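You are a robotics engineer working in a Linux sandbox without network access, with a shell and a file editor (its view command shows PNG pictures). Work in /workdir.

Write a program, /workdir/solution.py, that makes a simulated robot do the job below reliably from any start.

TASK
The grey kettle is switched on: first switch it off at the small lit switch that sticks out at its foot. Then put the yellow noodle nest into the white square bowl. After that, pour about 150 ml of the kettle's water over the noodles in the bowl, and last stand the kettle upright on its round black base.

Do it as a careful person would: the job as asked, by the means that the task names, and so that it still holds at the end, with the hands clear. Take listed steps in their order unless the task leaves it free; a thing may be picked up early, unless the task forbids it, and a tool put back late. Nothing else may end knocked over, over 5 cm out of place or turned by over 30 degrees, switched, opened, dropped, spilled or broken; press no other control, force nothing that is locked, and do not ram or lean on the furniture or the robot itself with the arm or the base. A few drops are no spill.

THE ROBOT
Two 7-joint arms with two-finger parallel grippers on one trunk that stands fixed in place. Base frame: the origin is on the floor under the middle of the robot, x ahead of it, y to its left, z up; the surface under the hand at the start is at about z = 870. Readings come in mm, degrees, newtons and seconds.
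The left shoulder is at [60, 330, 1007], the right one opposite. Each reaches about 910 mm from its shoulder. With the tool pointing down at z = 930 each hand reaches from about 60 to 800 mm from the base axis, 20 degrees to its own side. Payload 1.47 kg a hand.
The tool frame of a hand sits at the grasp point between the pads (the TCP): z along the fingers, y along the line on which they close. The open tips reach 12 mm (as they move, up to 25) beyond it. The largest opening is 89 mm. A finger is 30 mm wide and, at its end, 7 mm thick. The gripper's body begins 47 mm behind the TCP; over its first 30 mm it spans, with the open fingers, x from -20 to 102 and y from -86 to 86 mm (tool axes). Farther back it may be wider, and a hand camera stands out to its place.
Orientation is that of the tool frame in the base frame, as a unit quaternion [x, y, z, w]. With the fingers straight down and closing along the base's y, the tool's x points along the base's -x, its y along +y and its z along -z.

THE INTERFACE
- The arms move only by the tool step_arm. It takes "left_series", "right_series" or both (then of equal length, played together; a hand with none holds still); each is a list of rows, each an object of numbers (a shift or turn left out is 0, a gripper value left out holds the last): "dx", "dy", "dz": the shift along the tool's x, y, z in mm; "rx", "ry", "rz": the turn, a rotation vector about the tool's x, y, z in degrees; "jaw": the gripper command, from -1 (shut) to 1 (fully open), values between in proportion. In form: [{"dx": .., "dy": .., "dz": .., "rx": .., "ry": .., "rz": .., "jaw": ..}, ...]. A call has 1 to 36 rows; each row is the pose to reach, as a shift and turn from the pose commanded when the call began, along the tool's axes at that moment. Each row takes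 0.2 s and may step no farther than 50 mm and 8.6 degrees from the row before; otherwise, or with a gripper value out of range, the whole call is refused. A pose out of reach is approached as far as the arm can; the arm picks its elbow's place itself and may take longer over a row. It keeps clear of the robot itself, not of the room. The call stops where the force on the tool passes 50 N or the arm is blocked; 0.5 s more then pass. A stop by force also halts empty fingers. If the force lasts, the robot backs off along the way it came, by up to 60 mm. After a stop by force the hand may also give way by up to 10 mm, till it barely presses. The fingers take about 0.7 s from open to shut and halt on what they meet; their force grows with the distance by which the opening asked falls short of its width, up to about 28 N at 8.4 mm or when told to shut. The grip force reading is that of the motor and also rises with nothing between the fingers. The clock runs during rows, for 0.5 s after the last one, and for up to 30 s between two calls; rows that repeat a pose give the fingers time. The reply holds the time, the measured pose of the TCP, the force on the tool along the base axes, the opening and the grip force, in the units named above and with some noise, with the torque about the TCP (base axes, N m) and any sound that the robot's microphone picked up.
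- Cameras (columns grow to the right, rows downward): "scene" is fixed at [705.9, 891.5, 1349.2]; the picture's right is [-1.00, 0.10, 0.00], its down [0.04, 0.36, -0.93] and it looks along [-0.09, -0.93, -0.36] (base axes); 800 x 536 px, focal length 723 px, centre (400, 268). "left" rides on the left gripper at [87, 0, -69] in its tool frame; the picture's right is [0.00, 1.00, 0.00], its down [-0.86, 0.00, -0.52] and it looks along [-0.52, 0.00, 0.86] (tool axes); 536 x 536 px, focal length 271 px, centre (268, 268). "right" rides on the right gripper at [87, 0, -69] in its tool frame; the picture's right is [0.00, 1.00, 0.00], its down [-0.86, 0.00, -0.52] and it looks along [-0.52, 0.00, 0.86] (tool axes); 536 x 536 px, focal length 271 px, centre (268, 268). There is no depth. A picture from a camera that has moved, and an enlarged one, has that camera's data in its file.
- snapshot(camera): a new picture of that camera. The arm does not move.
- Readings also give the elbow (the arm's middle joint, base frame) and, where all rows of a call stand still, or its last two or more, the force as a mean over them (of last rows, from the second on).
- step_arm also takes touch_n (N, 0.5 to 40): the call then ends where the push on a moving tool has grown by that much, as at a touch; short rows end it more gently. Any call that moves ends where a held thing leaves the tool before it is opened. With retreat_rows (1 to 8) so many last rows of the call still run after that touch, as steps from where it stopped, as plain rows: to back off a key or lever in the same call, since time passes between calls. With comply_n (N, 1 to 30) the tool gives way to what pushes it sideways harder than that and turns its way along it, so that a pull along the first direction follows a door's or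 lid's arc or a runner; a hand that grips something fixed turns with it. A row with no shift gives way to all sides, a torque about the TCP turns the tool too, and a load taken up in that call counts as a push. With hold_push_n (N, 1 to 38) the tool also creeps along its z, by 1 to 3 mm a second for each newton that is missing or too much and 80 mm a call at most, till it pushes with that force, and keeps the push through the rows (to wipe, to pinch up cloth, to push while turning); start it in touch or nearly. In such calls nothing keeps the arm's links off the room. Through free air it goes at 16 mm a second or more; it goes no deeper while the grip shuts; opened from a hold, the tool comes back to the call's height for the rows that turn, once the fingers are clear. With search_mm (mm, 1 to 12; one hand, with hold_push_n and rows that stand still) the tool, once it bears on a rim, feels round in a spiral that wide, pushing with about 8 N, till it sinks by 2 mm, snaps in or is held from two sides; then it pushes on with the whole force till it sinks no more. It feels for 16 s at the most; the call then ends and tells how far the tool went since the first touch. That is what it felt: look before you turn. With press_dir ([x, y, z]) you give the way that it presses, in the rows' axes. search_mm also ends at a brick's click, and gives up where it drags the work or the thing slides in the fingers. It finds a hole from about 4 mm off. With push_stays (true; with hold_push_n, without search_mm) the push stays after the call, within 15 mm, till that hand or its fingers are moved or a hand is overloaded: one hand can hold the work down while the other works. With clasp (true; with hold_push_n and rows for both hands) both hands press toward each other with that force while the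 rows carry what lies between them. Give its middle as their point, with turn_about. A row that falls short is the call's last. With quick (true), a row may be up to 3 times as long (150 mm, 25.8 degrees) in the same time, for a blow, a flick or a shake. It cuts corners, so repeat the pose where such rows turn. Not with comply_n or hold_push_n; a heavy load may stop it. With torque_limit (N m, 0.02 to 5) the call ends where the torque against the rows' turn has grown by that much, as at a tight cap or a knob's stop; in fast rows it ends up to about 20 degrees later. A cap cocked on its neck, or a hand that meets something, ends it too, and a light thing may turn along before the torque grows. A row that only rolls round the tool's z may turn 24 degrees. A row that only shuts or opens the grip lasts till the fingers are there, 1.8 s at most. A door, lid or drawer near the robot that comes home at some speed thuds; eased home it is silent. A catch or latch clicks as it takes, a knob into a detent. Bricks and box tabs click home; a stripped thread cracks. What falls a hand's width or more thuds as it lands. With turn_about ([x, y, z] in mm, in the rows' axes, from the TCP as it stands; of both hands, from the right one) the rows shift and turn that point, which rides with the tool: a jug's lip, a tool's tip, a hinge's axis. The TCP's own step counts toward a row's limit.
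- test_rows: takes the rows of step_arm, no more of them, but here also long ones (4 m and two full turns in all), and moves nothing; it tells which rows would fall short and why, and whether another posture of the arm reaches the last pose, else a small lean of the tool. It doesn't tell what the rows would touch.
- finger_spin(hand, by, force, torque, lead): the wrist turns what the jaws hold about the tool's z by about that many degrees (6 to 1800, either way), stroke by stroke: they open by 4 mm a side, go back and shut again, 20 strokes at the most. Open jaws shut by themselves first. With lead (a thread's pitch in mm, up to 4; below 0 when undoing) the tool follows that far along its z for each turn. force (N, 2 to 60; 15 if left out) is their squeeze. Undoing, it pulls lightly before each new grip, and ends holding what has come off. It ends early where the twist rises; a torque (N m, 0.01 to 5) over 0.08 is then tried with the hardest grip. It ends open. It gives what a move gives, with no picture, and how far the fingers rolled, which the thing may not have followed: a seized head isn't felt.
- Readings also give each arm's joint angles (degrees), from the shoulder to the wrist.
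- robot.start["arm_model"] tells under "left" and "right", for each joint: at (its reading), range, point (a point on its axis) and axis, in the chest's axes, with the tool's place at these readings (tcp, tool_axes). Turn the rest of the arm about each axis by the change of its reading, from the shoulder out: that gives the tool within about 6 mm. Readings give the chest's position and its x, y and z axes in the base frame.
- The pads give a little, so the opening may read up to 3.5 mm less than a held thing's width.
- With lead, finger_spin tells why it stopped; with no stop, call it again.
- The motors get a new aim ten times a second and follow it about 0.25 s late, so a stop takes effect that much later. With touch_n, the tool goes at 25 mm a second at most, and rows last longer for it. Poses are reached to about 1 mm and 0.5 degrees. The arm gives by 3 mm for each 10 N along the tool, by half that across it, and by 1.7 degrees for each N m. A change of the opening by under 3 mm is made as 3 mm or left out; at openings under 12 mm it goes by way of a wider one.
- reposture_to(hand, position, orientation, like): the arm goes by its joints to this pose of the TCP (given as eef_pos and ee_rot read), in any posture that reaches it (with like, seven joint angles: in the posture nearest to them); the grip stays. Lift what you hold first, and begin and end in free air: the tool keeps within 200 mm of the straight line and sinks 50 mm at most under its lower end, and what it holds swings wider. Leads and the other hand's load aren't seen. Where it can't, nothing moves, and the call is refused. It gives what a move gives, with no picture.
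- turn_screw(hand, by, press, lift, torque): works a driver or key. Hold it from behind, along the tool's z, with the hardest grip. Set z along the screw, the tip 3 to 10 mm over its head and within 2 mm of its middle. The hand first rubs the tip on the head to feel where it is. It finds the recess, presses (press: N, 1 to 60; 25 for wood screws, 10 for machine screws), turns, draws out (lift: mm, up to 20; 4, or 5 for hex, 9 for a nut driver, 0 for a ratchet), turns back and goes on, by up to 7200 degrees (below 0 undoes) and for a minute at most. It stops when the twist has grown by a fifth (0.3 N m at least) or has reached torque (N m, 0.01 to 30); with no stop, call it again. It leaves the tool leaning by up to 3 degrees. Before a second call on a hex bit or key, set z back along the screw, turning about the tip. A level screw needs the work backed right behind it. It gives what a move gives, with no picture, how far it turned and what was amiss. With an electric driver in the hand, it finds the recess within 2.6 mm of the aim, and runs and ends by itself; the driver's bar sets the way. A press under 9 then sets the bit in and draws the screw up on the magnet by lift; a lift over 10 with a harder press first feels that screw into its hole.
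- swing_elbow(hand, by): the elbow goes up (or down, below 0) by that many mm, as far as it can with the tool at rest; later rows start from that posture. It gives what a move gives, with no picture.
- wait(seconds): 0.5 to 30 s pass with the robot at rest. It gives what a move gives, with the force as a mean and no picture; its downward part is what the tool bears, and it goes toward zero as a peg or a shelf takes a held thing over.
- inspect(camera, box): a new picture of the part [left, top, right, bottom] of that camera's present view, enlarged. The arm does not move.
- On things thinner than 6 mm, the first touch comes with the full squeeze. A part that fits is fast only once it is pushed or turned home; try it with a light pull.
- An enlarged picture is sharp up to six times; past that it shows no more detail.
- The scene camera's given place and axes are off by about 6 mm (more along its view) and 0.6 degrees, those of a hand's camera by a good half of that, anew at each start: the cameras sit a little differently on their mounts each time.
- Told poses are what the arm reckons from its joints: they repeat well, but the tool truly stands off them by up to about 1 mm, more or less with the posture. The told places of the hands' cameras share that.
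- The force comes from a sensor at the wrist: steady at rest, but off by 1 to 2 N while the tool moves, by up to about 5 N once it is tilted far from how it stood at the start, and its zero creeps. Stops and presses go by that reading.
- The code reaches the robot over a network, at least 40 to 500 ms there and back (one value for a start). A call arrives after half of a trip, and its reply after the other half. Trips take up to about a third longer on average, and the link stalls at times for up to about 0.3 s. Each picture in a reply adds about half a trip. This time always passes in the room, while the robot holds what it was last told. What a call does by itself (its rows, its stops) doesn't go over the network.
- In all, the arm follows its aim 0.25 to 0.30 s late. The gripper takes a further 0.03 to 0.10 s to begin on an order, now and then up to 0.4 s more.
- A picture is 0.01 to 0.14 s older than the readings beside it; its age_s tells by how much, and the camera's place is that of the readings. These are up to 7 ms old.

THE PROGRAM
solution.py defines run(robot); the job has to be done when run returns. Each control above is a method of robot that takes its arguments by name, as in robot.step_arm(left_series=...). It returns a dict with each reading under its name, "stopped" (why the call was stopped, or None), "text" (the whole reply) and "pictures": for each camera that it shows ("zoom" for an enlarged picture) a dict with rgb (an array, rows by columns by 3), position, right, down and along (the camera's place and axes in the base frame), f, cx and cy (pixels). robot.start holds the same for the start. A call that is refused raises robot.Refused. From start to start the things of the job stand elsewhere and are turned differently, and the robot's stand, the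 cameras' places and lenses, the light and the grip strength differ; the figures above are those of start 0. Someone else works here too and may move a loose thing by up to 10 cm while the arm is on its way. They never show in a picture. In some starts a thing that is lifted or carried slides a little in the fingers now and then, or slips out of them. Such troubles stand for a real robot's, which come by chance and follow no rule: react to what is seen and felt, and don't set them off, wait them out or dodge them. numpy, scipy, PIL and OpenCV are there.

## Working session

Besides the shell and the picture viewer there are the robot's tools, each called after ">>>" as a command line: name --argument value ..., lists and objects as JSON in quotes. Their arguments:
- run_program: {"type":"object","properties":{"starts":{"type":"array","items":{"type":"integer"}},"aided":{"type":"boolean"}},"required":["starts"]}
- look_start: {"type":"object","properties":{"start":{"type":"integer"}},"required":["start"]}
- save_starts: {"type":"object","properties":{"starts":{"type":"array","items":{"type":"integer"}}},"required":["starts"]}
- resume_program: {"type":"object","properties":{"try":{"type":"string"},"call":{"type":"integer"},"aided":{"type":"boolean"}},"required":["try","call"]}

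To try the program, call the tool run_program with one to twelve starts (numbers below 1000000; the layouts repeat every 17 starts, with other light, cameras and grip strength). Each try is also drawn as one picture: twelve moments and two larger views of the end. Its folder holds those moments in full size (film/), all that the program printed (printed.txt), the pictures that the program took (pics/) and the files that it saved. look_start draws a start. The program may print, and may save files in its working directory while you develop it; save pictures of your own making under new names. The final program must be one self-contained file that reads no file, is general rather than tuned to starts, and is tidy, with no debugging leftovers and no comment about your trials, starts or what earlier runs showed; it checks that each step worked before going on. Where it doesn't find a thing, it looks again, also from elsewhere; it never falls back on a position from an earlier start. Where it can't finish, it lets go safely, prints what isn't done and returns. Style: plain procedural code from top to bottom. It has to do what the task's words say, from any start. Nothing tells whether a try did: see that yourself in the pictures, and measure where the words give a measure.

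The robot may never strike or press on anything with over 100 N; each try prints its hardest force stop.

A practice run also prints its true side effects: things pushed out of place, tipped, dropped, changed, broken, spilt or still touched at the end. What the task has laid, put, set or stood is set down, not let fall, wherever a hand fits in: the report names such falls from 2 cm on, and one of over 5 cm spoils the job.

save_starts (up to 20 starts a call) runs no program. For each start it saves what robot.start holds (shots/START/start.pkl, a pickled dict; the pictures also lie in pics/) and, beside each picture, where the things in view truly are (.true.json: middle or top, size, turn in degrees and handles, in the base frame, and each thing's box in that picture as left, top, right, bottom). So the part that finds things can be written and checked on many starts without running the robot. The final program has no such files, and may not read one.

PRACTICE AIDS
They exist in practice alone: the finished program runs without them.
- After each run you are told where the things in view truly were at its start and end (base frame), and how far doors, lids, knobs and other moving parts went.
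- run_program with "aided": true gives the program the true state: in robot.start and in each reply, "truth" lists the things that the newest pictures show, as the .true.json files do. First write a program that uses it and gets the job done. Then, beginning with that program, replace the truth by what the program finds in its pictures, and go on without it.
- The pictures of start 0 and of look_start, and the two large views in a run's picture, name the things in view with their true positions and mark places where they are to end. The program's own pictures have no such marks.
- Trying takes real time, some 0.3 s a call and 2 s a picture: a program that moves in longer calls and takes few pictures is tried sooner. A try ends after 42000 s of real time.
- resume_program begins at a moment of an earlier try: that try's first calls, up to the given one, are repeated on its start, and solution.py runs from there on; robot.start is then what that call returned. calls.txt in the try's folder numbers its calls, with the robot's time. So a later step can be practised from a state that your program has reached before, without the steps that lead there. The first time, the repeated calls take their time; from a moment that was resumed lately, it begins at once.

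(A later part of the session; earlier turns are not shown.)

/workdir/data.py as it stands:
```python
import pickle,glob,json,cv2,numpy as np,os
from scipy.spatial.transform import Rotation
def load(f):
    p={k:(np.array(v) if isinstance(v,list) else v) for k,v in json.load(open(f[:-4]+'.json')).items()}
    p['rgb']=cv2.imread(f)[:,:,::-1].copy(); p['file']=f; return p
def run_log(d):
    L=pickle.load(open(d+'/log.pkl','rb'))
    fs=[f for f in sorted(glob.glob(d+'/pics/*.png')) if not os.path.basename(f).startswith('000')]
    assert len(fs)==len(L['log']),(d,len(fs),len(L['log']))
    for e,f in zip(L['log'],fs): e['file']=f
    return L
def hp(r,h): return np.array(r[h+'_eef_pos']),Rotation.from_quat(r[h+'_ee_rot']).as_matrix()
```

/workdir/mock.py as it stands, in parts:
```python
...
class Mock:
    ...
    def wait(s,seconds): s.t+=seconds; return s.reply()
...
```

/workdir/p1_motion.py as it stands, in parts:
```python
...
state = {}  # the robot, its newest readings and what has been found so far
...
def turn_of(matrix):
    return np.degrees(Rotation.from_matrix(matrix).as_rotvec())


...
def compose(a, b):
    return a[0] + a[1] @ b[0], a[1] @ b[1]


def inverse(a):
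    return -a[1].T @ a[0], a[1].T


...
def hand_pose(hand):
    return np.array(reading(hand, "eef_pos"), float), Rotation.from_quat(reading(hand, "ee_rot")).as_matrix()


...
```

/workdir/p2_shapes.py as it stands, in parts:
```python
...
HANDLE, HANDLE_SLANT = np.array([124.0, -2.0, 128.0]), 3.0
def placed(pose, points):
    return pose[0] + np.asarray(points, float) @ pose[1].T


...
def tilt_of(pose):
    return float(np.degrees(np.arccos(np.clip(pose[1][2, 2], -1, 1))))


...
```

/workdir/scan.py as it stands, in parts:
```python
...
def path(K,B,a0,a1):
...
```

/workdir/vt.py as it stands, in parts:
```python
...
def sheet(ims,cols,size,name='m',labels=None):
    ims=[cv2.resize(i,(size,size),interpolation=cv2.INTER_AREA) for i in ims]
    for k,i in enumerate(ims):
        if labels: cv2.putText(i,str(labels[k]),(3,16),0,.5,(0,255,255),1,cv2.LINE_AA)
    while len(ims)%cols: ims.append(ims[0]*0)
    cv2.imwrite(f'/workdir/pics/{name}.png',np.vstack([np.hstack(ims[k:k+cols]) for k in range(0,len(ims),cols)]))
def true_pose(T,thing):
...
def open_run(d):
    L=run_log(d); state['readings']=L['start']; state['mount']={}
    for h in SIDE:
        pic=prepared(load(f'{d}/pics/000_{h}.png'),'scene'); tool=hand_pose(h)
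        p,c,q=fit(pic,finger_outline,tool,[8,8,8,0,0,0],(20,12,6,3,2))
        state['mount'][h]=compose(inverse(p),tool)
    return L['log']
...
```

```bash
cd /workdir && cat > d.sh <<'EOF'
#!/bin/sh
# d.sh rundir : short view of dev log
grep -v "weigh_kettle\|first_water\|^ *[0-9]* snapshot\|^ *[0-9]* inspect" runs/$1/dev.txt | sed -e 's/ T=\[[^]]*\]//' -e 's/ q=[-0-9,]*//' -e 's/follow<//' | cut -c1-${2:-170}
EOF
chmod +x d.sh; ./d.sh 019_start3
```

```text
      SPOT kettle True [845. -94.] err [-15.5   8.2  -2.9] 0.00/0.00 1.00/0.67 1.00/0.82* 1.00/0.83*
      SPOT bowl True [448. -71.] err [-12.   11.4  -0.8] 1.00/0.19 1.00/0.97* 1.00/0.45 1.00/0.29
      SPOT nest True [366.  64.] err [-9.9 13.7  0. ] 0.00/0.00 1.00/1.00* 1.00/1.00* 1.00/1.00*
  1   7.6 swing<travel<go_to_view r p=[ 575.4 -150.7 1130.1] F=[-0.7  0.3 -0.8] gap=88.7/0
      SPOT kettle True [ 856. -100.] err [-4.4  2.9 -0.1] 1.00/0.49* 1.00/0.68* 1.00/0.70* 1.00/0.45
      SPOT bowl False [448. -71.] err [-12.   11.4  -0.8] 0.00/0.00* 0.00/0.00 0.00/0.00 0.00/0.00
      SPOT bowl True [448. -71.] err [-12.1  11.2  -0.7] 1.00/0.97* 1.00/0.97* 1.00/0.33 1.00/0.46
  5  15.4 swing<travel<go_to_view r p=[ 285.3 -292.2 1130.5] F=[-0.5  0.1 -0.6] gap=88.7/0
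      SPOT bowl True [456. -82.] err [-3.7 -0.5 -0.2] 1.00/1.00* 1.00/1.00* 1.00/0.59 1.00/1.00*
  7  18.5 swing<travel<flip_switch r p=[ 636.  -210.6 1110.4] F=[-0.7  0.2 -0.2] gap=88.7/0
  8  20.0 move<travel r p=[ 677.8 -201.9 1022.8] F=[-0.7  0.2 -0.4] gap=88.7/0
  9  22.0 set_gap<flip_switch r p=[ 677.6 -202.1 1023. ] F=[-0.7  0.1 -0.3] gap=42.3/0
      SPOT bowl False [456. -82.] err [-3.7 -0.5 -0.2] 0.00/0.00* 0.47/0.47 0.30/0.46 0.40/0.44
      SPOT kettle True [ 857. -101.] err [-3.4  1.9  0.1] 0.76/0.70* 0.77/0.65* 0.74/0.17 0.71/0.31
 11  27.8 feel<flip_switch r p=[ 714.3 -183.6  947.4] F=[-0.8  0.2 -0.2] gap=42.3/0
      SPOT bowl False [456. -82.] err [-3.7 -0.5 -0.2] 0.00/0.00* 0.00/0.00 0.00/0.00 0.00/0.00
      SPOT kettle True [ 857. -101.] err [-2.6  1.6  0.1] 0.49/0.63* 0.49/0.70* 0.55/0.26 0.55/0.22
 13  30.3 move<flip_switch r p=[ 720.3 -179.5  939.5] F=[-0.4 -0.5 -0.4] gap=42.3/0
 14  33.2 feel<flip_switch r p=[ 753.1 -161.7  905.2] F=[-0.6 -0.1 -0.6] gap=42.3/0
 15  35.1 set_gap<flip_switch r p=[ 753.3 -162.8  905.8] F=[ 0.3 -1.4 -0.4] gap=26.0/28
 16  37.9 flip_switch<switch_off r p=[ 754.  -162.3  917.2] F=[-1.4 -1.8  2.1] gap=26.0/28
      ~ kettle switch [ 763.  -157.   907.     1.4    0. ] 
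 17  40.4 set_gap<flip_switch r p=[ 754.2 -162.2  917.8] F=[-0.1 -0.2 -0.4] gap=42.3/0 heard: click
 18  43.1 move<flip_switch r p=[ 677.7 -202.  1021. ] F=[-0.3 -0.3 -0.6] gap=42.3/0
 19  44.8 move<travel r p=[ 633.9 -210.8 1110. ] F=[-0.6  0.1 -0.5] gap=42.3/0
 20  47.2 swing<travel<go_to_view r p=[ 587.5 -153.4 1129.8] F=[-0.6  0.2 -0.3] gap=42.3/0
      SPOT kettle True [ 855. -100.] err [-4.5  1.8 -0.1] 1.00/0.69* 1.00/0.69* 1.00/0.70* 1.00/0.24
 23  51.0 swing<park<reach_nest r p=[ 399.3 -370.3 1169.9] F=[-1.  -0.6 -0.9] gap=42.3/0
 24  57.5 carry<reach_nest l p=[ 366.    64.3 1010.3] F=[ 0.2  0.3 -0.3] gap=88.7/0
 25  59.2 set_gap<reach_nest l p=[ 366.2   64.  1009.3] F=[ 0.4  0.3 -0.3] gap=81.9/0
      SPOT nest True [379.  50.] err [ 2.6 -0.2  0. ] 1.00/1.00* 1.00/1.00* 1.00/1.00* 1.00/1.00*
 27  61.2 carry<reach_nest l p=[ 379.    49.8 1009.9] F=[-0.1  0.5  0. ] gap=81.9/0
 28  62.7 set_gap<reach_nest l p=[ 378.9   50.  1009.9] F=[-0.   0.4 -0.1] gap=81.9/0
      SPOT nest True [378.  50.] err [ 2.4 -0.   0. ] 1.00/1.00* 1.00/1.00* 1.00/1.00* 1.00/1.00*
 30  64.3 move<reach_nest l p=[378.5  49.7 940.6] F=[0.  0.3 0.1] gap=81.9/0
      SPOT nest True [379.  49.] err [ 2.9 -1.2  0. ] 1.00/1.00* 1.00/1.00* 1.00/1.00* 1.00/1.00*
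 32  65.8 move<grip_nest l p=[378.5  49.5 927.5] F=[0.2 0.4 0.1] gap=81.9/0
 33  67.7 feel<grip_nest l p=[379.2  48.  898. ] F=[ 0.2  0.4 -0.1] gap=81.9/0
 34  69.7 set_gap<<genexpr> l p=[379.6  47.9 898.7] F=[0.2 0.3 0.3] gap=60.9/5
 35  72.8 grip_nest<nest_into_bowl l p=[ 379.2   48.4 1034. ] F=[ 0.2  0.1 -0.9] gap=60.9/5
      ~ noodle nest [ 377.   51. 1019.    0.    0.] -86.0
 36  74.5 move<travel l p=[ 375.8   52.2 1109.8] F=[ 0.1  0.1 -1. ] gap=60.9/5
      ~ noodle nest [ 373.   55. 1095.    0.    0.] -86.0
 37  76.2 swing<travel<carry l p=[ 433.4  -59.  1110.1] F=[ 0.8  0.3 -0.5] gap=60.9/4
      ~ noodle nest [ 431.  -56. 1096.    0.    0.] -100.0
 38  77.7 move<travel l p=[ 455.9  -82.7 1033.5] F=[-0.2  0.3 -0.5] gap=60.9/4
      ~ noodle nest [ 454.  -79. 1019.    0.    0.] -100.0
      SPOT bowl True [461. -81.] err [ 0.5  1.3 -0.1] 0.75/0.87* 0.75/0.87* 0.94/0.27 0.00/0.00
 40  80.3 enter_bowl<nest_into_bowl l p=[460.5 -80.6 980.7] F=[ 0.   0.3 -0.6] gap=60.9/4
      ~ noodle nest [459. -77. 966.   0.   0.] -101.0
      SPOT bowl True [461. -81.] err [ 0.7  1.1 -0. ] 0.57/0.87* 0.28/0.59 0.28/0.55 0.28/0.45
 42  82.3 settle<enter_bowl l p=[461.4 -80.8 973.8] F=[ 0.3  0.3 -0.5] gap=60.9/5
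      ~ noodle nest [459. -78. 959.   0.   0.] -100.0
 43  86.6 feel<enter_bowl l p=[460.8 -81.2 904.8] F=[ 0.5  0.6 -0.4] gap=60.9/5
      ~ noodle nest [459. -78. 890.   0.   0.] -100.0
 44  88.3 set_gap<nest_into_bowl l p=[460.6 -81.  904.8] F=[ 0.2  0.7 -0.1] gap=66.5/0
 45  91.2 rise_clear<nest_into_bowl l p=[ 460.8  -81.1 1034.7] F=[ 0.2  0.4 -0.3] gap=66.5/0
 46  92.9 set_gap<nest_into_bowl l p=[ 460.9  -81.1 1034.5] F=[ 0.2  0.4 -0.3] gap=81.6/0
      SPOT nest True [458. -76.] err [0.1 1.  0. ] 1.00/1.00* 1.00/1.00* 1.00/1.00* 1.00/1.00*
      SPOT bowl True [461. -81.] err [ 0.7  1.5 -0.2] 1.00/0.86* 1.00/0.86* 0.80/0.33 0.81/0.29
 49  95.8 move<park l p=[ 438.   -56.8 1109.7] F=[ 0.6  0.1 -0.5] gap=81.6/0
 50  97.8 swing<park<nest_into_bowl l p=[ 399.5  369.9 1170.2] F=[0.1 0.6 0.2] gap=81.6/0
 51 100.3 swing<travel<go_to_view r p=[ 586.4 -152.8 1129.9] F=[-0.6 -0.3 -0.6] gap=42.3/0
      SPOT kettle True [ 855. -100.] err [-4.8  1.7  0.1] 1.00/0.69* 1.00/0.69* 1.00/0.66* 1.00/0.37
 53 105.5 swing<travel<watch l p=[ 576.   135.8 1212.4] F=[-0.4  0.4  0.3] gap=81.6/0
 54 106.9 swing<travel<face_handle r p=[ 681.1 -227.7 1109.7] F=[-0.6  0.1 -0.6] gap=42.3/0
 55 108.2 move<travel r p=[ 702.8 -224.  1064.6] F=[-0.6  0.  -0.4] gap=42.3/0
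 56 109.7 set_gap<take_kettle r p=[ 702.7 -224.1 1064.6] F=[-0.7  0.2 -0.6] gap=46.4/0
      SPOT kettle True [ 857. -101.] err [-3.3  0.1  0.2] 0.88/0.66* 0.88/0.65* 0.91/0.31 0.92/0.24
 58 112.3 move<take_kettle r p=[ 785.9 -226.2 1013.9] F=[-0.6  0.1 -0.4] gap=46.4/0
      SPOT kettle True [ 857. -101.] err [-2.9  0.5 -0.4] 0.63/0.60* 0.00/0.00 0.00/0.00 0.76/0.22
 60 114.5 move<take_kettle r p=[ 808.4 -225.  1014.4] F=[-0.8  0.1 -0.6] gap=46.4/0
 61 117.3 feel<take_kettle r p=[ 854.7 -224.7 1013.5] F=[-0.9  0.  -0.6] gap=46.4/0
 62 119.2 set_gap<take_kettle r p=[ 854.9 -224.6 1013.6] F=[-0.7 -0.1 -0.5] gap=22.8/28
 63 121.3 move<move_kettle r p=[ 854.2 -225.3 1036.2] F=[ -0.4   0.2 -13.3] gap=23.1/28 slip=[ 2.1  3.2 -1.5][ 0.5 -0.3  0. ]
 64 123.3 settle<move_kettle r p=[ 855.2 -224.5 1047.1] F=[ -0.1  -0.7 -11.9] gap=23.6/28 slip=[ 3.1  2.8 -3.8][ 0.4 -0.6  0.1]
 65 125.0 weigh<take_kettle<run r p=[ 854.7 -224.3 1047.4] F=[ -0.4  -0.1 -13.5] gap=26.4/27 slip=[ 12.7  -2.8 -16.2][-0.9 -4.3  1.3]
      GRIP change [ 11.   -4.  -17.4] [-1.5 -4.3  1. ] err [-1.8 -1.2 -1.1] [-0.7  0.1 -0.3]
      SPOT bowl True [459. -84.] err [-0.7 -2.1 -0.4] 0.85/0.91* 0.85/0.75* 1.00/0.34 0.96/0.38
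 68 135.1 move<move_kettle r p=[ 511.  -293.9 1121.2] F=[ -0.8  -0.6 -13. ] gap=26.9/28 slip=[ 3.1 -6.4 -0.4][-0.7 -0.7  2.2]
 69 137.3 move<move_kettle r p=[ 500.2 -297.6 1118.7] F=[ -0.6  -0.1 -13.3] gap=26.9/28 slip=[ 3.5 -3.9 -0.8][-0.1 -0.7  1.6]
 70 138.5 settle<move_kettle r p=[ 500.  -297.  1120.6] F=[  0.1  -0.4 -13.6] gap=26.9/28 slip=[ 3.6 -4.8 -1. ][-0.4 -1.   1.9]
      GRIP change [ 3.4 -4.4 -1.3] [-1.1 -1.2  0.7] err [-0.5  0.5 -0.3] [-0.7 -0.2 -1.1]
      SPOT bowl True [459. -84.] err [-0.7 -2.1 -0.5] 0.85/0.87* 0.85/0.79* 0.36/0.76 0.85/0.29
 73 147.7 move<move_kettle r p=[ 492.1 -260.4 1145.4] F=[ -0.9   0.4 -13.6] gap=22.8/28 slip=[-13.5  -0.3   8.6][0.8 5.7 0.8]
 74 148.8 settle<move_kettle r p=[ 492.5 -259.6 1143.3] F=[ -0.8   0.2 -13.6] gap=22.8/28 slip=[-12.8  -0.2   8.6][0.8 5.8 0.8]
      GRIP change [-11.1   2.2   9.9] [0.9 5.5 0.6] err [1.6 2.3 1.4] [ 0.1 -0.3 -0.2]
      SPOT bowl True [459. -84.] err [-0.6 -1.6 -0.5] 0.85/0.65* 0.85/0.63* 0.59/0.49 0.85/0.76*
 77 151.6 move<move_kettle r p=[ 490.6 -257.9 1145. ] F=[ -1.1   0.2 -13.3] gap=22.8/28 slip=[-2.3 -2.4 -1. ][-0.1  0.3  0.3]
 78 152.7 settle<move_kettle r p=[ 491.2 -256.7 1144.7] F=[ -0.6   0.5 -13.5] gap=22.8/28 slip=[-2.  -1.9 -1.2][0.1 0.2 0.1]
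DEV weights [1389 1356 1376 1392 1349 1372 1360 1365 1386 1378 1373 1358 1320 1372 1333 1380 1369 1335 1362 1328 1364 1366 1345 1321 1358 1349 1362 1344 1366 1359]
DEV 56.0 56.1 19 1
DEV 57.0 56.4 -12 0
DEV 58.0 58.1 17 1
DEV 59.0 59.1 2 0
DEV 60.0 59.9 8 1
DEV 61.0 61.2 9 1
DEV 62.0 61.9 19 1
DEV 63.0 63.1 12 1
DEV 64.0 64.0 28 1
DEV 65.0 65.0 9 0
DEV 66.0 66.1 43 2
DEV 67.0 66.8 23 1
DEV 68.0 67.9 32 1
DEV 69.0 69.1 32 1
DEV 70.0 70.3 22 0
DEV 71.0 70.6 26 0
DEV 72.0 72.1 26 0
DEV 73.0 72.8 13 0
DEV 74.0 73.9 1 0
      ~ noodle nest [452. -90. 896.   0. 160.] 119.0
DEV 75.0 75.3 8 0
      ~ noodle nest [464. -74. 898.   0. 159.] 129.0
      ~ noodle nest [454. -74. 891.   0. 175.] 148.0
DEV 76.0 76.0 3 0
      ~ noodle nest [452. -79. 889.   0. 180.] 152.0
DEV 77.0 77.0 71 7
DEV 78.0 78.2 46 6
DEV 79.0 78.8 89 40
      ~ noodle nest [450. -80. 894.   0. 167.] 147.0
      ~ noodle nest [463. -83. 895.   0. 173.] 110.0
DEV 80.0 80.0 96 72
189 292.8 pour<run<run r p=[ 475.9 -188.  1146.2] F=[ -0.9   0.5 -12.3] gap=22.8/28 slip=[-4.  -5.3 -2.1][-3.8  1.1 -1.4]
      ~ noodle nest [464. -88. 898.   0. 179.] 110.0
190 296.1 move<move_kettle r p=[ 491.3 -257.3 1144.6] F=[ -0.8   0.3 -12.1] gap=22.8/28 slip=[-3.1 -5.7 -3. ][-3.9  0.9 -1.5]
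      ~ noodle nest [465. -86. 898.   0. 178.] 112.0
191 297.2 settle<move_kettle r p=[ 489.9 -257.1 1144.3] F=[ -1.1   0.1 -12.3] gap=22.8/28 slip=[-3.4 -6.1 -2.5][-4.   1.  -1.4]
      ~ noodle nest [466. -89. 899.   0. 177.] 112.0
      ~ noodle nest [467. -85. 899.   0. 177.] 112.0
      ~ noodle nest [467. -84. 898.   0. 180.] 112.0
DEV weights [1250 1250 1248 1230 1264 1281 1261 1250 1233 1242 1247 1238 1241 1248 1243 1235 1273 1234 1247 1239]
      GRIP change [-2.4 -1.3 -6.3] [-2.9  1.2 -2. ] err [ 0.6  4.3 -2.8] [ 1.2  0.3 -0.2]
DEV poured 112 [80.01, 78.76]
      SPOT bowl True [459. -83.] err [-1.  -2.4  0.1] 0.86/0.72* 0.86/0.75* 0.62/0.46 0.86/0.72*
234 344.1 move<move_kettle r p=[ 475.1 -189.3 1143.6] F=[ -1.7   0.8 -12.3] gap=22.8/28 slip=[-1.5 -4.7  3.3][-1.2 -0.3  0.3]
235 345.2 settle<move_kettle r p=[ 474.4 -189.6 1143.7] F=[ -1.3   0.7 -12. ] gap=22.8/28 slip=[-1.  -4.8  3.3][-1.  -0.5  0.6]
236 346.9 more_water<pour r p=[ 473.1 -180.7 1146.4] F=[ -1.4   0.8 -12.2] gap=22.8/28 slip=[-1.3 -4.6  3.6][-1.  -0.3  0.4]
      ~ noodle nest [470. -85. 899.   0. 177.] 112.0
237 348.6 more_water<pour r p=[ 471.9 -177.9 1147.5] F=[ -1.2   0.4 -12. ] gap=22.8/28 slip=[-1.4 -4.   3.5][-1.  -0.3  0.2]
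      ~ noodle nest [470. -86. 901.   0. 177.] 112.0
238 352.3 pour<run<run r p=[ 471.9 -177.9 1147.5] F=[ -1.2   0.4 -11.8] gap=22.8/28 slip=[-1.7 -4.   3.7][-1.1 -0.2  0.2]
      ~ noodle nest [461. -87. 903.   0. 179.] 111.0
239 354.9 move<move_kettle r p=[ 487.  -250.1 1148.9] F=[ -1.2   1.3 -11.6] gap=22.8/28 slip=[-0.8 -4.5  3. ][-1.1 -0.4  0.2]
240 356.0 settle<move_kettle r p=[ 486.9 -250.1 1148.7] F=[ -1.4   0.9 -11.7] gap=22.8/28 slip=[-0.9 -4.6  3.4][-1.  -0.2  0.2]
DEV weights [1200 1187 1205 1194 1181 1210 1202 1194 1223 1233 1231 1250 1205 1185 1180 1202 1200 1191 1205 1204]
      GRIP change [-1.7  2.2  4. ] [0.5 0.1 0.2] err [-0.8  6.4  1.1] [ 1.4  0.4 -0. ]
DEV poured 155 [80.51, 80.45]
282 406.2 move<move_kettle r p=[ 494.7 -296.1 1126.5] F=[ -1.2   0.  -11.7] gap=22.8/28 slip=[ 3.5 -6.5 -2.2][-1.5 -0.8  0.4]
283 407.2 settle<move_kettle r p=[ 495.9 -296.8 1126.6] F=[ -1.5   0.4 -11.8] gap=22.8/28 slip=[ 3.6 -7.  -2.4][-1.6 -0.9  0.3]
      SPOT base True [ 860. -103.] err [ 0.4 -1.1  0. ] 1.00/0.97* 1.00/0.97* 1.00/0.40 1.00/0.97*
285 416.3 move<move_kettle r p=[ 848.4 -224.2 1070.9] F=[ -1.2   0.5 -12.5] gap=23.6/28 slip=[ 6.3  3.  -9. ][-4.5 -1.7 -5.8]
286 418.6 move<move_kettle r p=[ 852.5 -227.8 1056. ] F=[ -1.5   0.1 -12.4] gap=23.6/28 slip=[ 6.1  2.4 -8.7][-4.8 -1.8 -5.4]
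287 419.7 settle<move_kettle r p=[ 852.  -224.5 1056.4] F=[ -1.3   0.3 -11.7] gap=23.6/28 slip=[ 6.5  2.3 -8.7][-4.6 -1.9 -5.7]
      GRIP change [ 4.7  1.2 -8.4] [-4.9 -2.2 -6. ] err [-1.7 -1.3  0.3] [-0.3 -0.4 -0.3]
      SPOT base True [ 861. -103.] err [ 0.6 -1.2  0. ] 0.51/0.95* 0.51/0.95* 0.00/0.00 0.51/0.95*
290 422.3 move<move_kettle r p=[ 851.3 -227.  1045.6] F=[ -1.4   0.4 -11.7] gap=23.6/28 slip=[  2.9 -10.2  -0.9][-2.   0.   3.3]
291 423.6 settle<move_kettle r p=[ 851.  -226.6 1045. ] F=[ -1.7   0.5 -12.4] gap=23.6/28 slip=[  3.  -10.9  -1. ][-2.2 -0.   3.4]
292 427.0 feel<return_kettle r p=[ 851.  -227.7 1029.8] F=[-1.6  0.8 -5.6] gap=23.1/28 slip=[ 0.4 -5.8  0.8][-1.2  0.9  2.1] stopped in row 11 (right hand): the force on 
293 430.0 set_gap<leave_handle r p=[ 850.4 -227.8 1027.6] F=[-1.6  0.5 -1.5] gap=45.6/0
      ~ kettle switch [ 766. -168.  908.    0.    0.] 
      ~ kettle lid [ 858. -107. 1085.   -0.    0.] 
294 433.6 move<leave_handle r p=[ 701.3 -236.4 1076.4] F=[-1.2  0.2 -0.8] gap=45.6/0
      SPOT kettle True [ 854. -103.] err [-2.7  0.8 -0.3] 0.92/0.36 0.90/0.71* 0.92/0.18 0.91/0.52*
296 438.7 swing<park<run l p=[ 400.1  370.  1169.5] F=[ 0.5  0.3 -0.3] gap=81.6/0
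297 440.1 move<park r p=[ 684.7 -239.1 1110.6] F=[-1.6  0.6 -1.7] gap=45.6/0
298 442.3 swing<park<run r p=[ 399.2 -370.  1170.1] F=[-1.1  0.2 -1.1] gap=45.6/0
```

View /workdir/runs/019_start3/film.png

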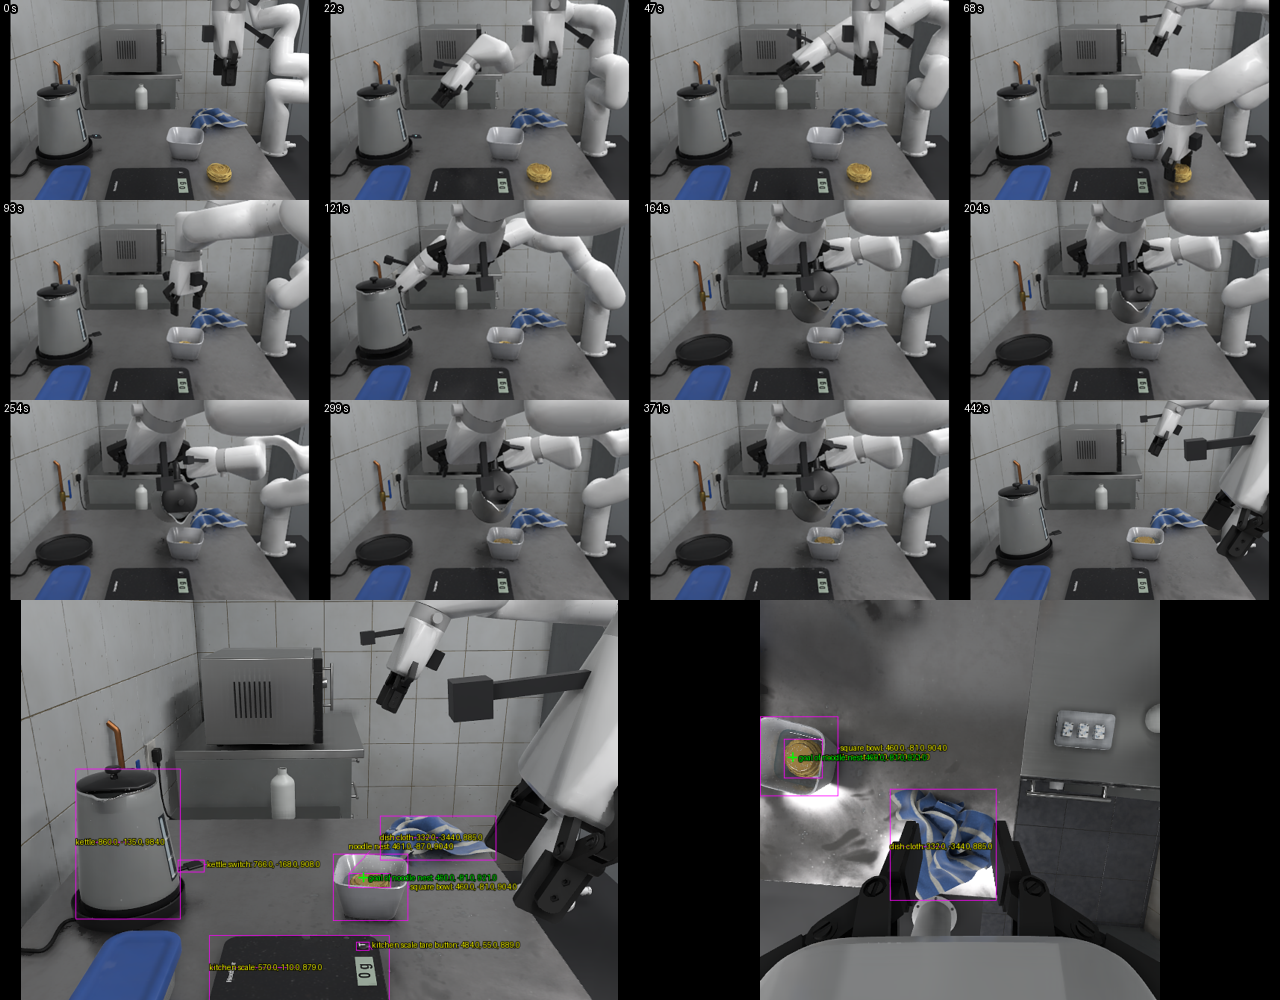

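```bash
cd /workdir && ls -l --time-style=full-iso runs/019_start3/pics/*.png runs/019_start3/film/* runs/019_start3/*.* | awk '{print $7,$9}' | sed 's/\.[0-9]* / /' | sort | awk 'NR%3==1' | head -40; head -5 runs/019_start3/calls.txt; for d in runs/01[3-8]*; do echo $d $(stat -c %y $d/solution.py $d/film.png | cut -c1-19) $(tail -1 $d/calls.txt | cut -c1-50); done
```

```text
00:00:00 runs/019_start3/calls.txt
00:00:00 runs/019_start3/film/01_22s.png
00:00:00 runs/019_start3/film/04_93s.png
00:00:00 runs/019_start3/film/07_204s.png
00:00:00 runs/019_start3/film/10_371s.png
00:00:00 runs/019_start3/pics/000_right.png
00:00:00 runs/019_start3/pics/004_right.png
00:00:00 runs/019_start3/pics/013_right.png
00:00:00 runs/019_start3/pics/029_zoom.png
00:00:00 runs/019_start3/pics/040_left.png
00:00:00 runs/019_start3/pics/061_left.png
00:00:00 runs/019_start3/pics/073_right.png
00:00:00 runs/019_start3/pics/085_left.png
00:00:00 runs/019_start3/pics/095_zoom.png
00:00:00 runs/019_start3/pics/268_left.png
00:00:00 runs/019_start3/pics/327_zoom.png
09:01:40 runs/019_start3/solution.py
09:49:12 runs/019_start3/printed.txt
1 7.6 s reposture_to
2 7.8 s snapshot
3 8.7 s snapshot
4 9.8 s snapshot
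5 15.4 s reposture_to
runs/013_start0 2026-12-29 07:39:59 1970-01-01 00:00:00 29 38.8 s inspect
runs/013_start10 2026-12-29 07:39:59 1970-01-01 00:00:00 54 70.8 s inspect
runs/013_start2 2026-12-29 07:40:13 1970-01-01 00:00:00 48 64.8 s inspect
runs/013_start29 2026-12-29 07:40:15 1970-01-01 00:00:00 48 57.4 s inspect
runs/013_start3 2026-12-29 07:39:56 1970-01-01 00:00:00 30 35.4 s inspect
runs/013_start8 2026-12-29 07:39:58 1970-01-01 00:00:00 30 34.0 s inspect
runs/014_start11 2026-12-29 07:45:20 1970-01-01 00:00:00 45 54.1 s step_arm
runs/014_start3 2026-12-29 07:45:18 1970-01-01 00:00:00 45 60.0 s step_arm
runs/014_start8 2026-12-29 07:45:20 1970-01-01 00:00:00 48 58.8 s step_arm
runs/014_start9 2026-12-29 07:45:21 1970-01-01 00:00:00 46 66.0 s step_arm
runs/015_start10 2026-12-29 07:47:30 1970-01-01 00:00:00 23 35.6 s step_arm
runs/016_start0 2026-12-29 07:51:48 1970-01-01 00:00:00 57 84.4 s reposture_to
runs/016_start10 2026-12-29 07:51:48 1970-01-01 00:00:00 189 316.9 s reposture_to
runs/017_start10 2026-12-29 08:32:51 1970-01-01 00:00:00 157 313.4 s step_arm
runs/018_start10 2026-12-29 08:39:45 1970-01-01 00:00:00 194 329.5 s wait
```

```bash
cd /workdir && cat > t8.py <<'EOF'
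exec(open('vt.py').read())
L=open_run('runs/'+sys.argv[1]); ims=[];lab=[]; first=None
for e in L:
    if e['held'] is None: continue
    state['readings']=e['readings']; K=true_pose(e['T'],'kettle'); H=hand_pose('right')
    if first is None: first=e['held']
    d=compose(inverse(first),compose(inverse(H),K))
    print(os.path.basename(e['file']),'tilt',round(tilt_of(K)),'handle shift',placed(d,HANDLE)-HANDLE,'rot',turn_of(d[1]),e['readings']['right_finger_gap'])
    ims.append(cv2.imread(e['file'])); lab.append(os.path.basename(e['file']))
sheet(ims[:15],5,360,labels=lab)
EOF
python3 t8.py 019_start3; grep first_water runs/019_start3/dev.txt | grep weigh | sed 's/.*slip=//' | tr '\n' ' '
```

```text
084_zoom.png tilt 4 handle shift [ 2.6  1.9 -7.1] rot [-0.9 -4.3  1.3] 26.4
085_left.png tilt 4 handle shift [ 2.6  1.9 -7.1] rot [-0.9 -4.3  1.3] 26.4
090_zoom.png tilt 1 handle shift [ 2.5  1.7 -7.2] rot [-2.  -5.3  2.8] 26.9
091_left.png tilt 1 handle shift [ 2.5  1.3 -6.8] rot [-2.1 -5.2  2.6] 26.9
095_zoom.png tilt 49 handle shift [  1.5   0.9 -11.8] rot [-2.   0.3  2.3] 22.8
096_left.png tilt 49 handle shift [  1.5   0.9 -11.8] rot [-2.   0.3  2.3] 22.8
267_zoom.png tilt 54 handle shift [  1.4   2.3 -15. ] rot [-5.9  0.8  0.4] 22.8
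268_left.png tilt 54 handle shift [  1.4   2.3 -15. ] rot [-5.9  0.8  0.4] 22.8
319_zoom.png tilt 55 handle shift [  1.    1.8 -14.8] rot [-5.7  0.8  0.3] 22.8
322_left.png tilt 2 handle shift [  3.    1.7 -15. ] rot [-5.9  0.3  0.3] 22.8
327_zoom.png tilt 5 handle shift [  2.9   5.4 -19.6] rot [-9.  -0.9 -5.3] 23.6
328_left.png tilt 5 handle shift [  2.9   5.3 -19.7] rot [-8.9 -0.9 -5.3] 23.6
[-2.8 -5.3 -2.9][-3.8  0.8 -1.4] [-3.5 -5.8 -3.4][-4.   0.8 -1.4] [-3.3 -6.1 -3.2][-4.   0.8 -1.4] [-3.3 -5.4 -3.2][-3.8  0.8 -1.7] [-2.8 -5.9 -3.8][-4.1  0.5 -1.6] [-3.3 -5.9 -3.3][-4.1  0.9 -1.7] [-3.7 -6.2 -3. ][-4.1  1.  -1.3] [-3.6 -6.1 -3.1][-4.1  0.9 -1.5] [-3.7 -5.7 -3. ][-4.   1.  -1.5] [-3.3 -5.2 -3.3][-3.8  0.8 -1.6] [-3.2 -4.9 -2.9][-3.8  0.8 -1.9] [-3.3 -5.6 -3.1][-3.7  0.7 -1.4] [-3.1 -5.9 -2.9][-4.1  0.8 -1.7] [-3.5 -6.2 -2.9][-4.   0.8 -1.3] [-3.9 -6.  -2.7][-3.9  1.  -1.4] [-3.3 -5.5 -2.9][-4.   0.9 -1.9] [-3.7 -6.2 -2.7][-3.9  1.  -1.2] [-4.2 -5.5 -2.6][-3.8  1.1 -1.4] [-3.4 -5.7 -2.7][-3.8  0.9 -1.5] [-4.3 -5.2 -2.4][-3.7  1.1 -1.5] [-3.8 -5.7 -2.5][-3.8  1.  -1.6] [-3.9 -5.7 -2.5][-3.9  1.  -1.6] [-4.  -5.6 -2.3][-4.   1.1 -1.4] [-4.  -5.1 -2.5][-3.8  1.2 -1.5] [-3.9 -5.3 -2.2][-3.8  1.1 -1.4] 
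```

View /workdir/pics/m.png

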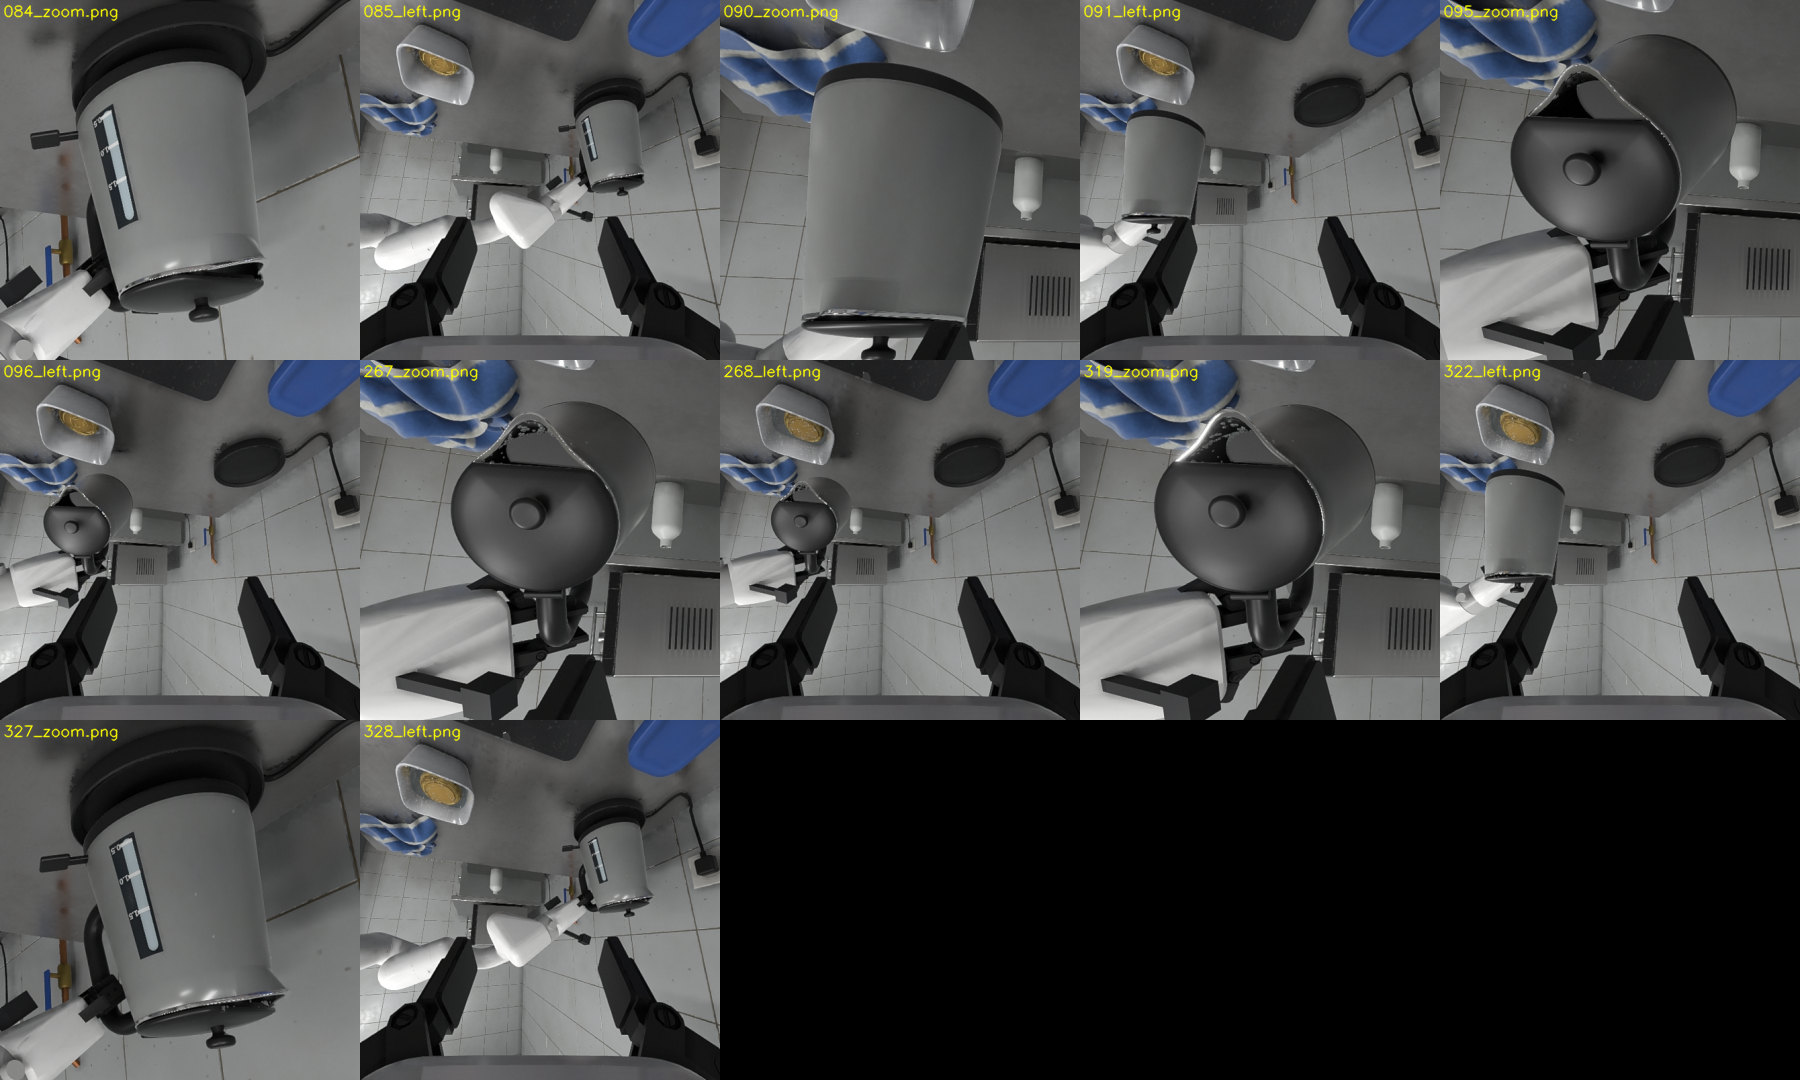

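```bash
cd /workdir && grep "weigh_kettle" runs/019_start3/dev.txt | grep -v "follow" | sed -e 's/ weigh<.*slip=/ /' | head -32 | tr '\n' ';'; echo; grep -n "heard\|stopped" runs/019_start3/dev.txt | cut -c1-60,150-330
```

```text
 80 154.9 [-2.1 -1.6 -1.1][0.1 0.2 0.1]; 82 157.0 [-2.3 -2.1 -1. ][-0.1  0.3  0. ]; 84 159.2 [-2.2 -2.3 -0.5][-0.1  0.5  0.3]; 86 161.3 [-2.6 -2.6 -0.7][-0.1  0.5  0.3]; 88 163.4 [-2.7 -1.9 -0.6][-0.1  0.5  0. ]; 90 165.5 [-2.3 -2.  -1. ][0.2 0.4 0.1]; 92 167.6 [-2.6 -2.1 -0.4][-0.   0.6  0.1]; 94 169.8 [-2.8 -2.3 -0.6][0.  0.6 0.4]; 96 172.2 [-2.1 -5.8 -3.7][-4.1  0.6 -1.9]; 98 174.3 [-2.8 -6.  -3.3][-3.9  0.7 -1.3];100 176.4 [-3.  -5.7 -3.4][-3.8  0.9 -1.5];102 178.5 [-3.3 -5.8 -3.5][-3.9  0.8 -1.6];104 180.6 [-3.2 -6.3 -3.4][-4.   0.9 -1.4];106 182.7 [-2.6 -6.5 -3.6][-4.2  0.6 -1.6];108 184.8 [-2.5 -5.4 -3.3][-3.9  0.6 -1.6];110 186.9 [-2.5 -5.9 -3.5][-3.9  0.6 -1.2];112 189.0 [-2.6 -5.8 -3.4][-4.2  0.7 -1.7];114 191.1 [-2.8 -5.8 -3.3][-3.9  0.8 -1.5];116 193.2 [-3.  -6.  -3.4][-4.1  0.8 -1.4];118 195.3 [-2.5 -5.3 -3.9][-3.8  0.5 -1.6];120 197.4 [-3.  -5.2 -2.8][-3.8  0.9 -1.4];122 199.4 [-3.3 -5.4 -3. ][-3.7  1.  -1.3];124 201.5 [-3.7 -5.7 -2.9][-3.9  0.9 -1.6];126 203.8 [-3.  -5.8 -2.8][-3.9  0.9 -1.4];128 205.9 [-3.1 -6.3 -3.5][-4.   0.8 -1.5];130 208.1 [-3.3 -5.7 -3.6][-3.8  0.7 -1.4];132 210.2 [-3.1 -5.2 -3.4][-3.6  0.9 -1.6];134 212.3 [-2.5 -6.5 -3.8][-4.2  0.6 -1.4];136 214.4 [-3.5 -6.  -3.2][-3.9  1.  -1.1];138 216.5 [-3.3 -5.6 -2.8][-4.   1.  -1.5];193 299.3 [-3.7 -5.4 -2.8][-4.   1.  -1.7];195 301.4 [-3.8 -6.  -2.9][-3.9  1.  -1.4];
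29: 17  40.4 follow<set_gap<flip_switch r p=[ 754.2 -162.2  
378:292 427.0 follow<feel<return_kettle r p=[ 851.  -227.7 1.8  0.8][-1.2  0.9  2.1] stopped in row 11 (right hand): the force on the tool changed by as much as was asked; the commanded pose now 
```

```bash
cd /workdir && cat > solution.py <<'EOF'
import numpy as np, pickle, time
def run(robot):
    L=[]; t0=time.time()
    for k in range(120):
        r=robot.wait(seconds=3)
        L.append([r['time_s'],*r['left_mean force'],*r['right_mean force'],*r['left_torque'],*r['right_torque']])
    np.save('creep.npy',np.array(L)); print(round(time.time()-t0), r['text'][-300:] if 0 else '')
EOF
```

```text
(no output)
```

>>> run_program --starts '[3,10,0]' --aided true

```text
start 3: the program ran to its end; ended at 443 s after 120 calls; force stops 0; side effects: none; picture: runs/020_start3/film.png
truly, at the start (base frame, mm): kettle switch middle [764.0, -157.0, 899.0], turned to 14.0 degrees (shut 0.0, open 14.0); noodle nest middle [376.0, 50.0, 884.0], turned -86.0 degrees; square bowl middle [460.0, -82.0, 904.0], turned 170.0 degrees; kettle middle [860.0, -134.0, 984.0], turned -90.0 degrees; kitchen scale tare button middle [484.0, 55.0, 889.0], slid to -0.0 (shut 0.0, open 2.0); kitchen scale middle [570.0, 110.0, 879.0], turned -90.0 degrees; dish cloth middle [332.0, -344.0, 885.0], its own corners [[401.0, -231.0, 871.0], [404.0, -380.0, 874.0], [295.0, -437.0, 872.0], [184.0, -302.0, 866.0]], 40% lying open
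truly, at the end (base frame, mm): kettle switch middle [763.0, -158.0, 908.0], turned to 0.0 degrees (shut 0.0, open 14.0); noodle nest middle [376.0, 50.0, 884.0], turned -86.0 degrees; square bowl middle [460.0, -82.0, 904.0], turned 170.0 degrees; kettle middle [860.0, -134.0, 984.0], turned -90.0 degrees; kitchen scale tare button middle [484.0, 55.0, 889.0], slid to -0.0 (shut 0.0, open 2.0); kitchen scale middle [570.0, 110.0, 879.0], turned -90.0 degrees; dish cloth middle [332.0, -344.0, 885.0], its own corners [[401.0, -231.0, 871.0], [404.0, -380.0, 874.0], [295.0, -437.0, 872.0], [184.0, -302.0, 866.0]], 40% lying open
truly, parts that move: kettle switch turns from 0 (shut) to 14 (open) degrees: 14 at the start, 0 to 14 on the way, 0 at the end; kitchen scale tare button slides from 0 (shut) to 2 (open) mm: -0 at the start, -0 to -0 on the way, -0 at the end
299

start 10: the program ran to its end; ended at 449 s after 120 calls; force stops 0; side effects: none; picture: runs/020_start10/film.png
truly, at the start (base frame, mm): kettle switch middle [764.0, -57.0, 899.0], turned to 14.0 degrees (shut 0.0, open 14.0); noodle nest middle [348.0, 64.0, 884.0], turned 147.0 degrees; square bowl middle [644.0, -59.0, 904.0], turned -62.0 degrees; kettle middle [860.0, -34.0, 984.0], turned -90.0 degrees; dish cloth middle [332.0, -244.0, 885.0], its own corners [[401.0, -131.0, 871.0], [404.0, -280.0, 874.0], [295.0, -337.0, 872.0], [184.0, -202.0, 866.0]], 40% lying open; kitchen scale tare button middle [484.0, 155.0, 889.0], slid to -0.0 (shut 0.0, open 2.0)
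truly, at the end (base frame, mm): kettle switch middle [763.0, -58.0, 908.0], turned to 0.0 degrees (shut 0.0, open 14.0); noodle nest middle [348.0, 64.0, 884.0], turned 147.0 degrees; square bowl middle [644.0, -59.0, 904.0], turned -62.0 degrees; kettle middle [860.0, -34.0, 984.0], turned -90.0 degrees; dish cloth middle [332.0, -244.0, 885.0], its own corners [[401.0, -131.0, 871.0], [404.0, -280.0, 874.0], [295.0, -337.0, 872.0], [184.0, -202.0, 866.0]], 40% lying open; kitchen scale tare button middle [484.0, 155.0, 889.0], slid to -0.0 (shut 0.0, open 2.0)
truly, parts that move: kettle switch turns from 0 (shut) to 14 (open) degrees: 14 at the start, 0 to 14 on the way, 0 at the end; kitchen scale tare button slides from 0 (shut) to 2 (open) mm: -0 at the start, -0 to -0 on the way, -0 at the end
303

start 0: the program ran to its end; ended at 446 s after 120 calls; force stops 0; side effects: none; picture: runs/020_start0/film.png
truly, at the start (base frame, mm): kettle switch middle [814.0, -107.0, 899.0], turned to 14.0 degrees (shut 0.0, open 14.0); noodle nest middle [443.0, 294.0, 884.0], turned 33.0 degrees; square bowl middle [602.0, -63.0, 904.0], turned 5.0 degrees; kettle middle [910.0, -84.0, 984.0], turned -90.0 degrees; kitchen scale tare button middle [534.0, 105.0, 889.0], slid to -0.0 (shut 0.0, open 2.0); dish cloth middle [382.0, -294.0, 885.0], its own corners [[451.0, -181.0, 871.0], [454.0, -330.0, 874.0], [345.0, -387.0, 872.0], [234.0, -252.0, 866.0]], 40% lying open; kitchen scale middle [620.0, 160.0, 879.0], turned -90.0 degrees
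truly, at the end (base frame, mm): kettle switch middle [813.0, -108.0, 908.0], turned to 0.0 degrees (shut 0.0, open 14.0); noodle nest middle [443.0, 294.0, 884.0], turned 33.0 degrees; square bowl middle [602.0, -63.0, 904.0], turned 5.0 degrees; kettle middle [910.0, -84.0, 984.0], turned -90.0 degrees; kitchen scale tare button middle [534.0, 105.0, 889.0], slid to -0.0 (shut 0.0, open 2.0); dish cloth middle [382.0, -294.0, 885.0], its own corners [[451.0, -181.0, 871.0], [454.0, -330.0, 874.0], [345.0, -387.0, 872.0], [234.0, -252.0, 866.0]], 40% lying open; kitchen scale middle [620.0, 160.0, 879.0], turned -90.0 degrees
truly, parts that move: kettle switch turns from 0 (shut) to 14 (open) degrees: 14 at the start, 0 to 14 on the way, 0 at the end; kitchen scale tare button slides from 0 (shut) to 2 (open) mm: -0 at the start, -0 to -0 on the way, -0 at the end
303
```

```bash
cd /workdir && cat > t9.py <<'EOF'
import numpy as np,cv2,glob,os
im=np.full((600,1800,3),255,np.uint8); D=[]
for k,s in enumerate((3,10,0)):
    A=np.load(f'runs/020_start{s}/creep.npy'); D.append(A[:,1:7])
    for c in range(6):
        pts=np.c_[k*600+A[:,0]*1.3,300-A[:,1+c]*200].astype(np.int32)
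        cv2.polylines(im,[pts],False,[(0,0,200),(0,150,0),(200,0,0)][c%3],2 if c%3==2 else 1)
    for y in (100,300,500): cv2.line(im,(k*600,y),(k*600+580,y),(180,180,180))
    print(s,'torque sd',A[:,7:].std(0).round(3))
D=np.hstack(D)
for lag in (1,2,4,8,16,32,54,80): print(round(lag*3.7),(D[lag:]-D[:-lag]).std().round(3))
rows=[]
for s in (3,10,0):
    fs=sorted(glob.glob(f'runs/020_start{s}/film/*.png'))[:12]; r=[]
    for f in fs:
        a=cv2.imread(f); h,w=a.shape[:2]; a=cv2.resize(a[int(h*.5):int(h*.72),int(w*.27):int(w*.45)],(150,120)); cv2.putText(a,os.path.basename(f)[3:-4],(2,14),0,.5,(0,255,255)); r.append(a)
    rows.append(np.hstack(r))
cv2.imwrite('pics/m.png',np.vstack([im]+rows))
EOF
python3 t9.py
```

```text
3 torque sd [0.024 0.016 0.005 0.026 0.052 0.005]
10 torque sd [0.017 0.017 0.003 0.02  0.02  0.005]
0 torque sd [0.033 0.023 0.006 0.024 0.031 0.004]
4 0.026
7 0.04
15 0.06
30 0.088
59 0.131
118 0.195
200 0.227
296 0.251
```

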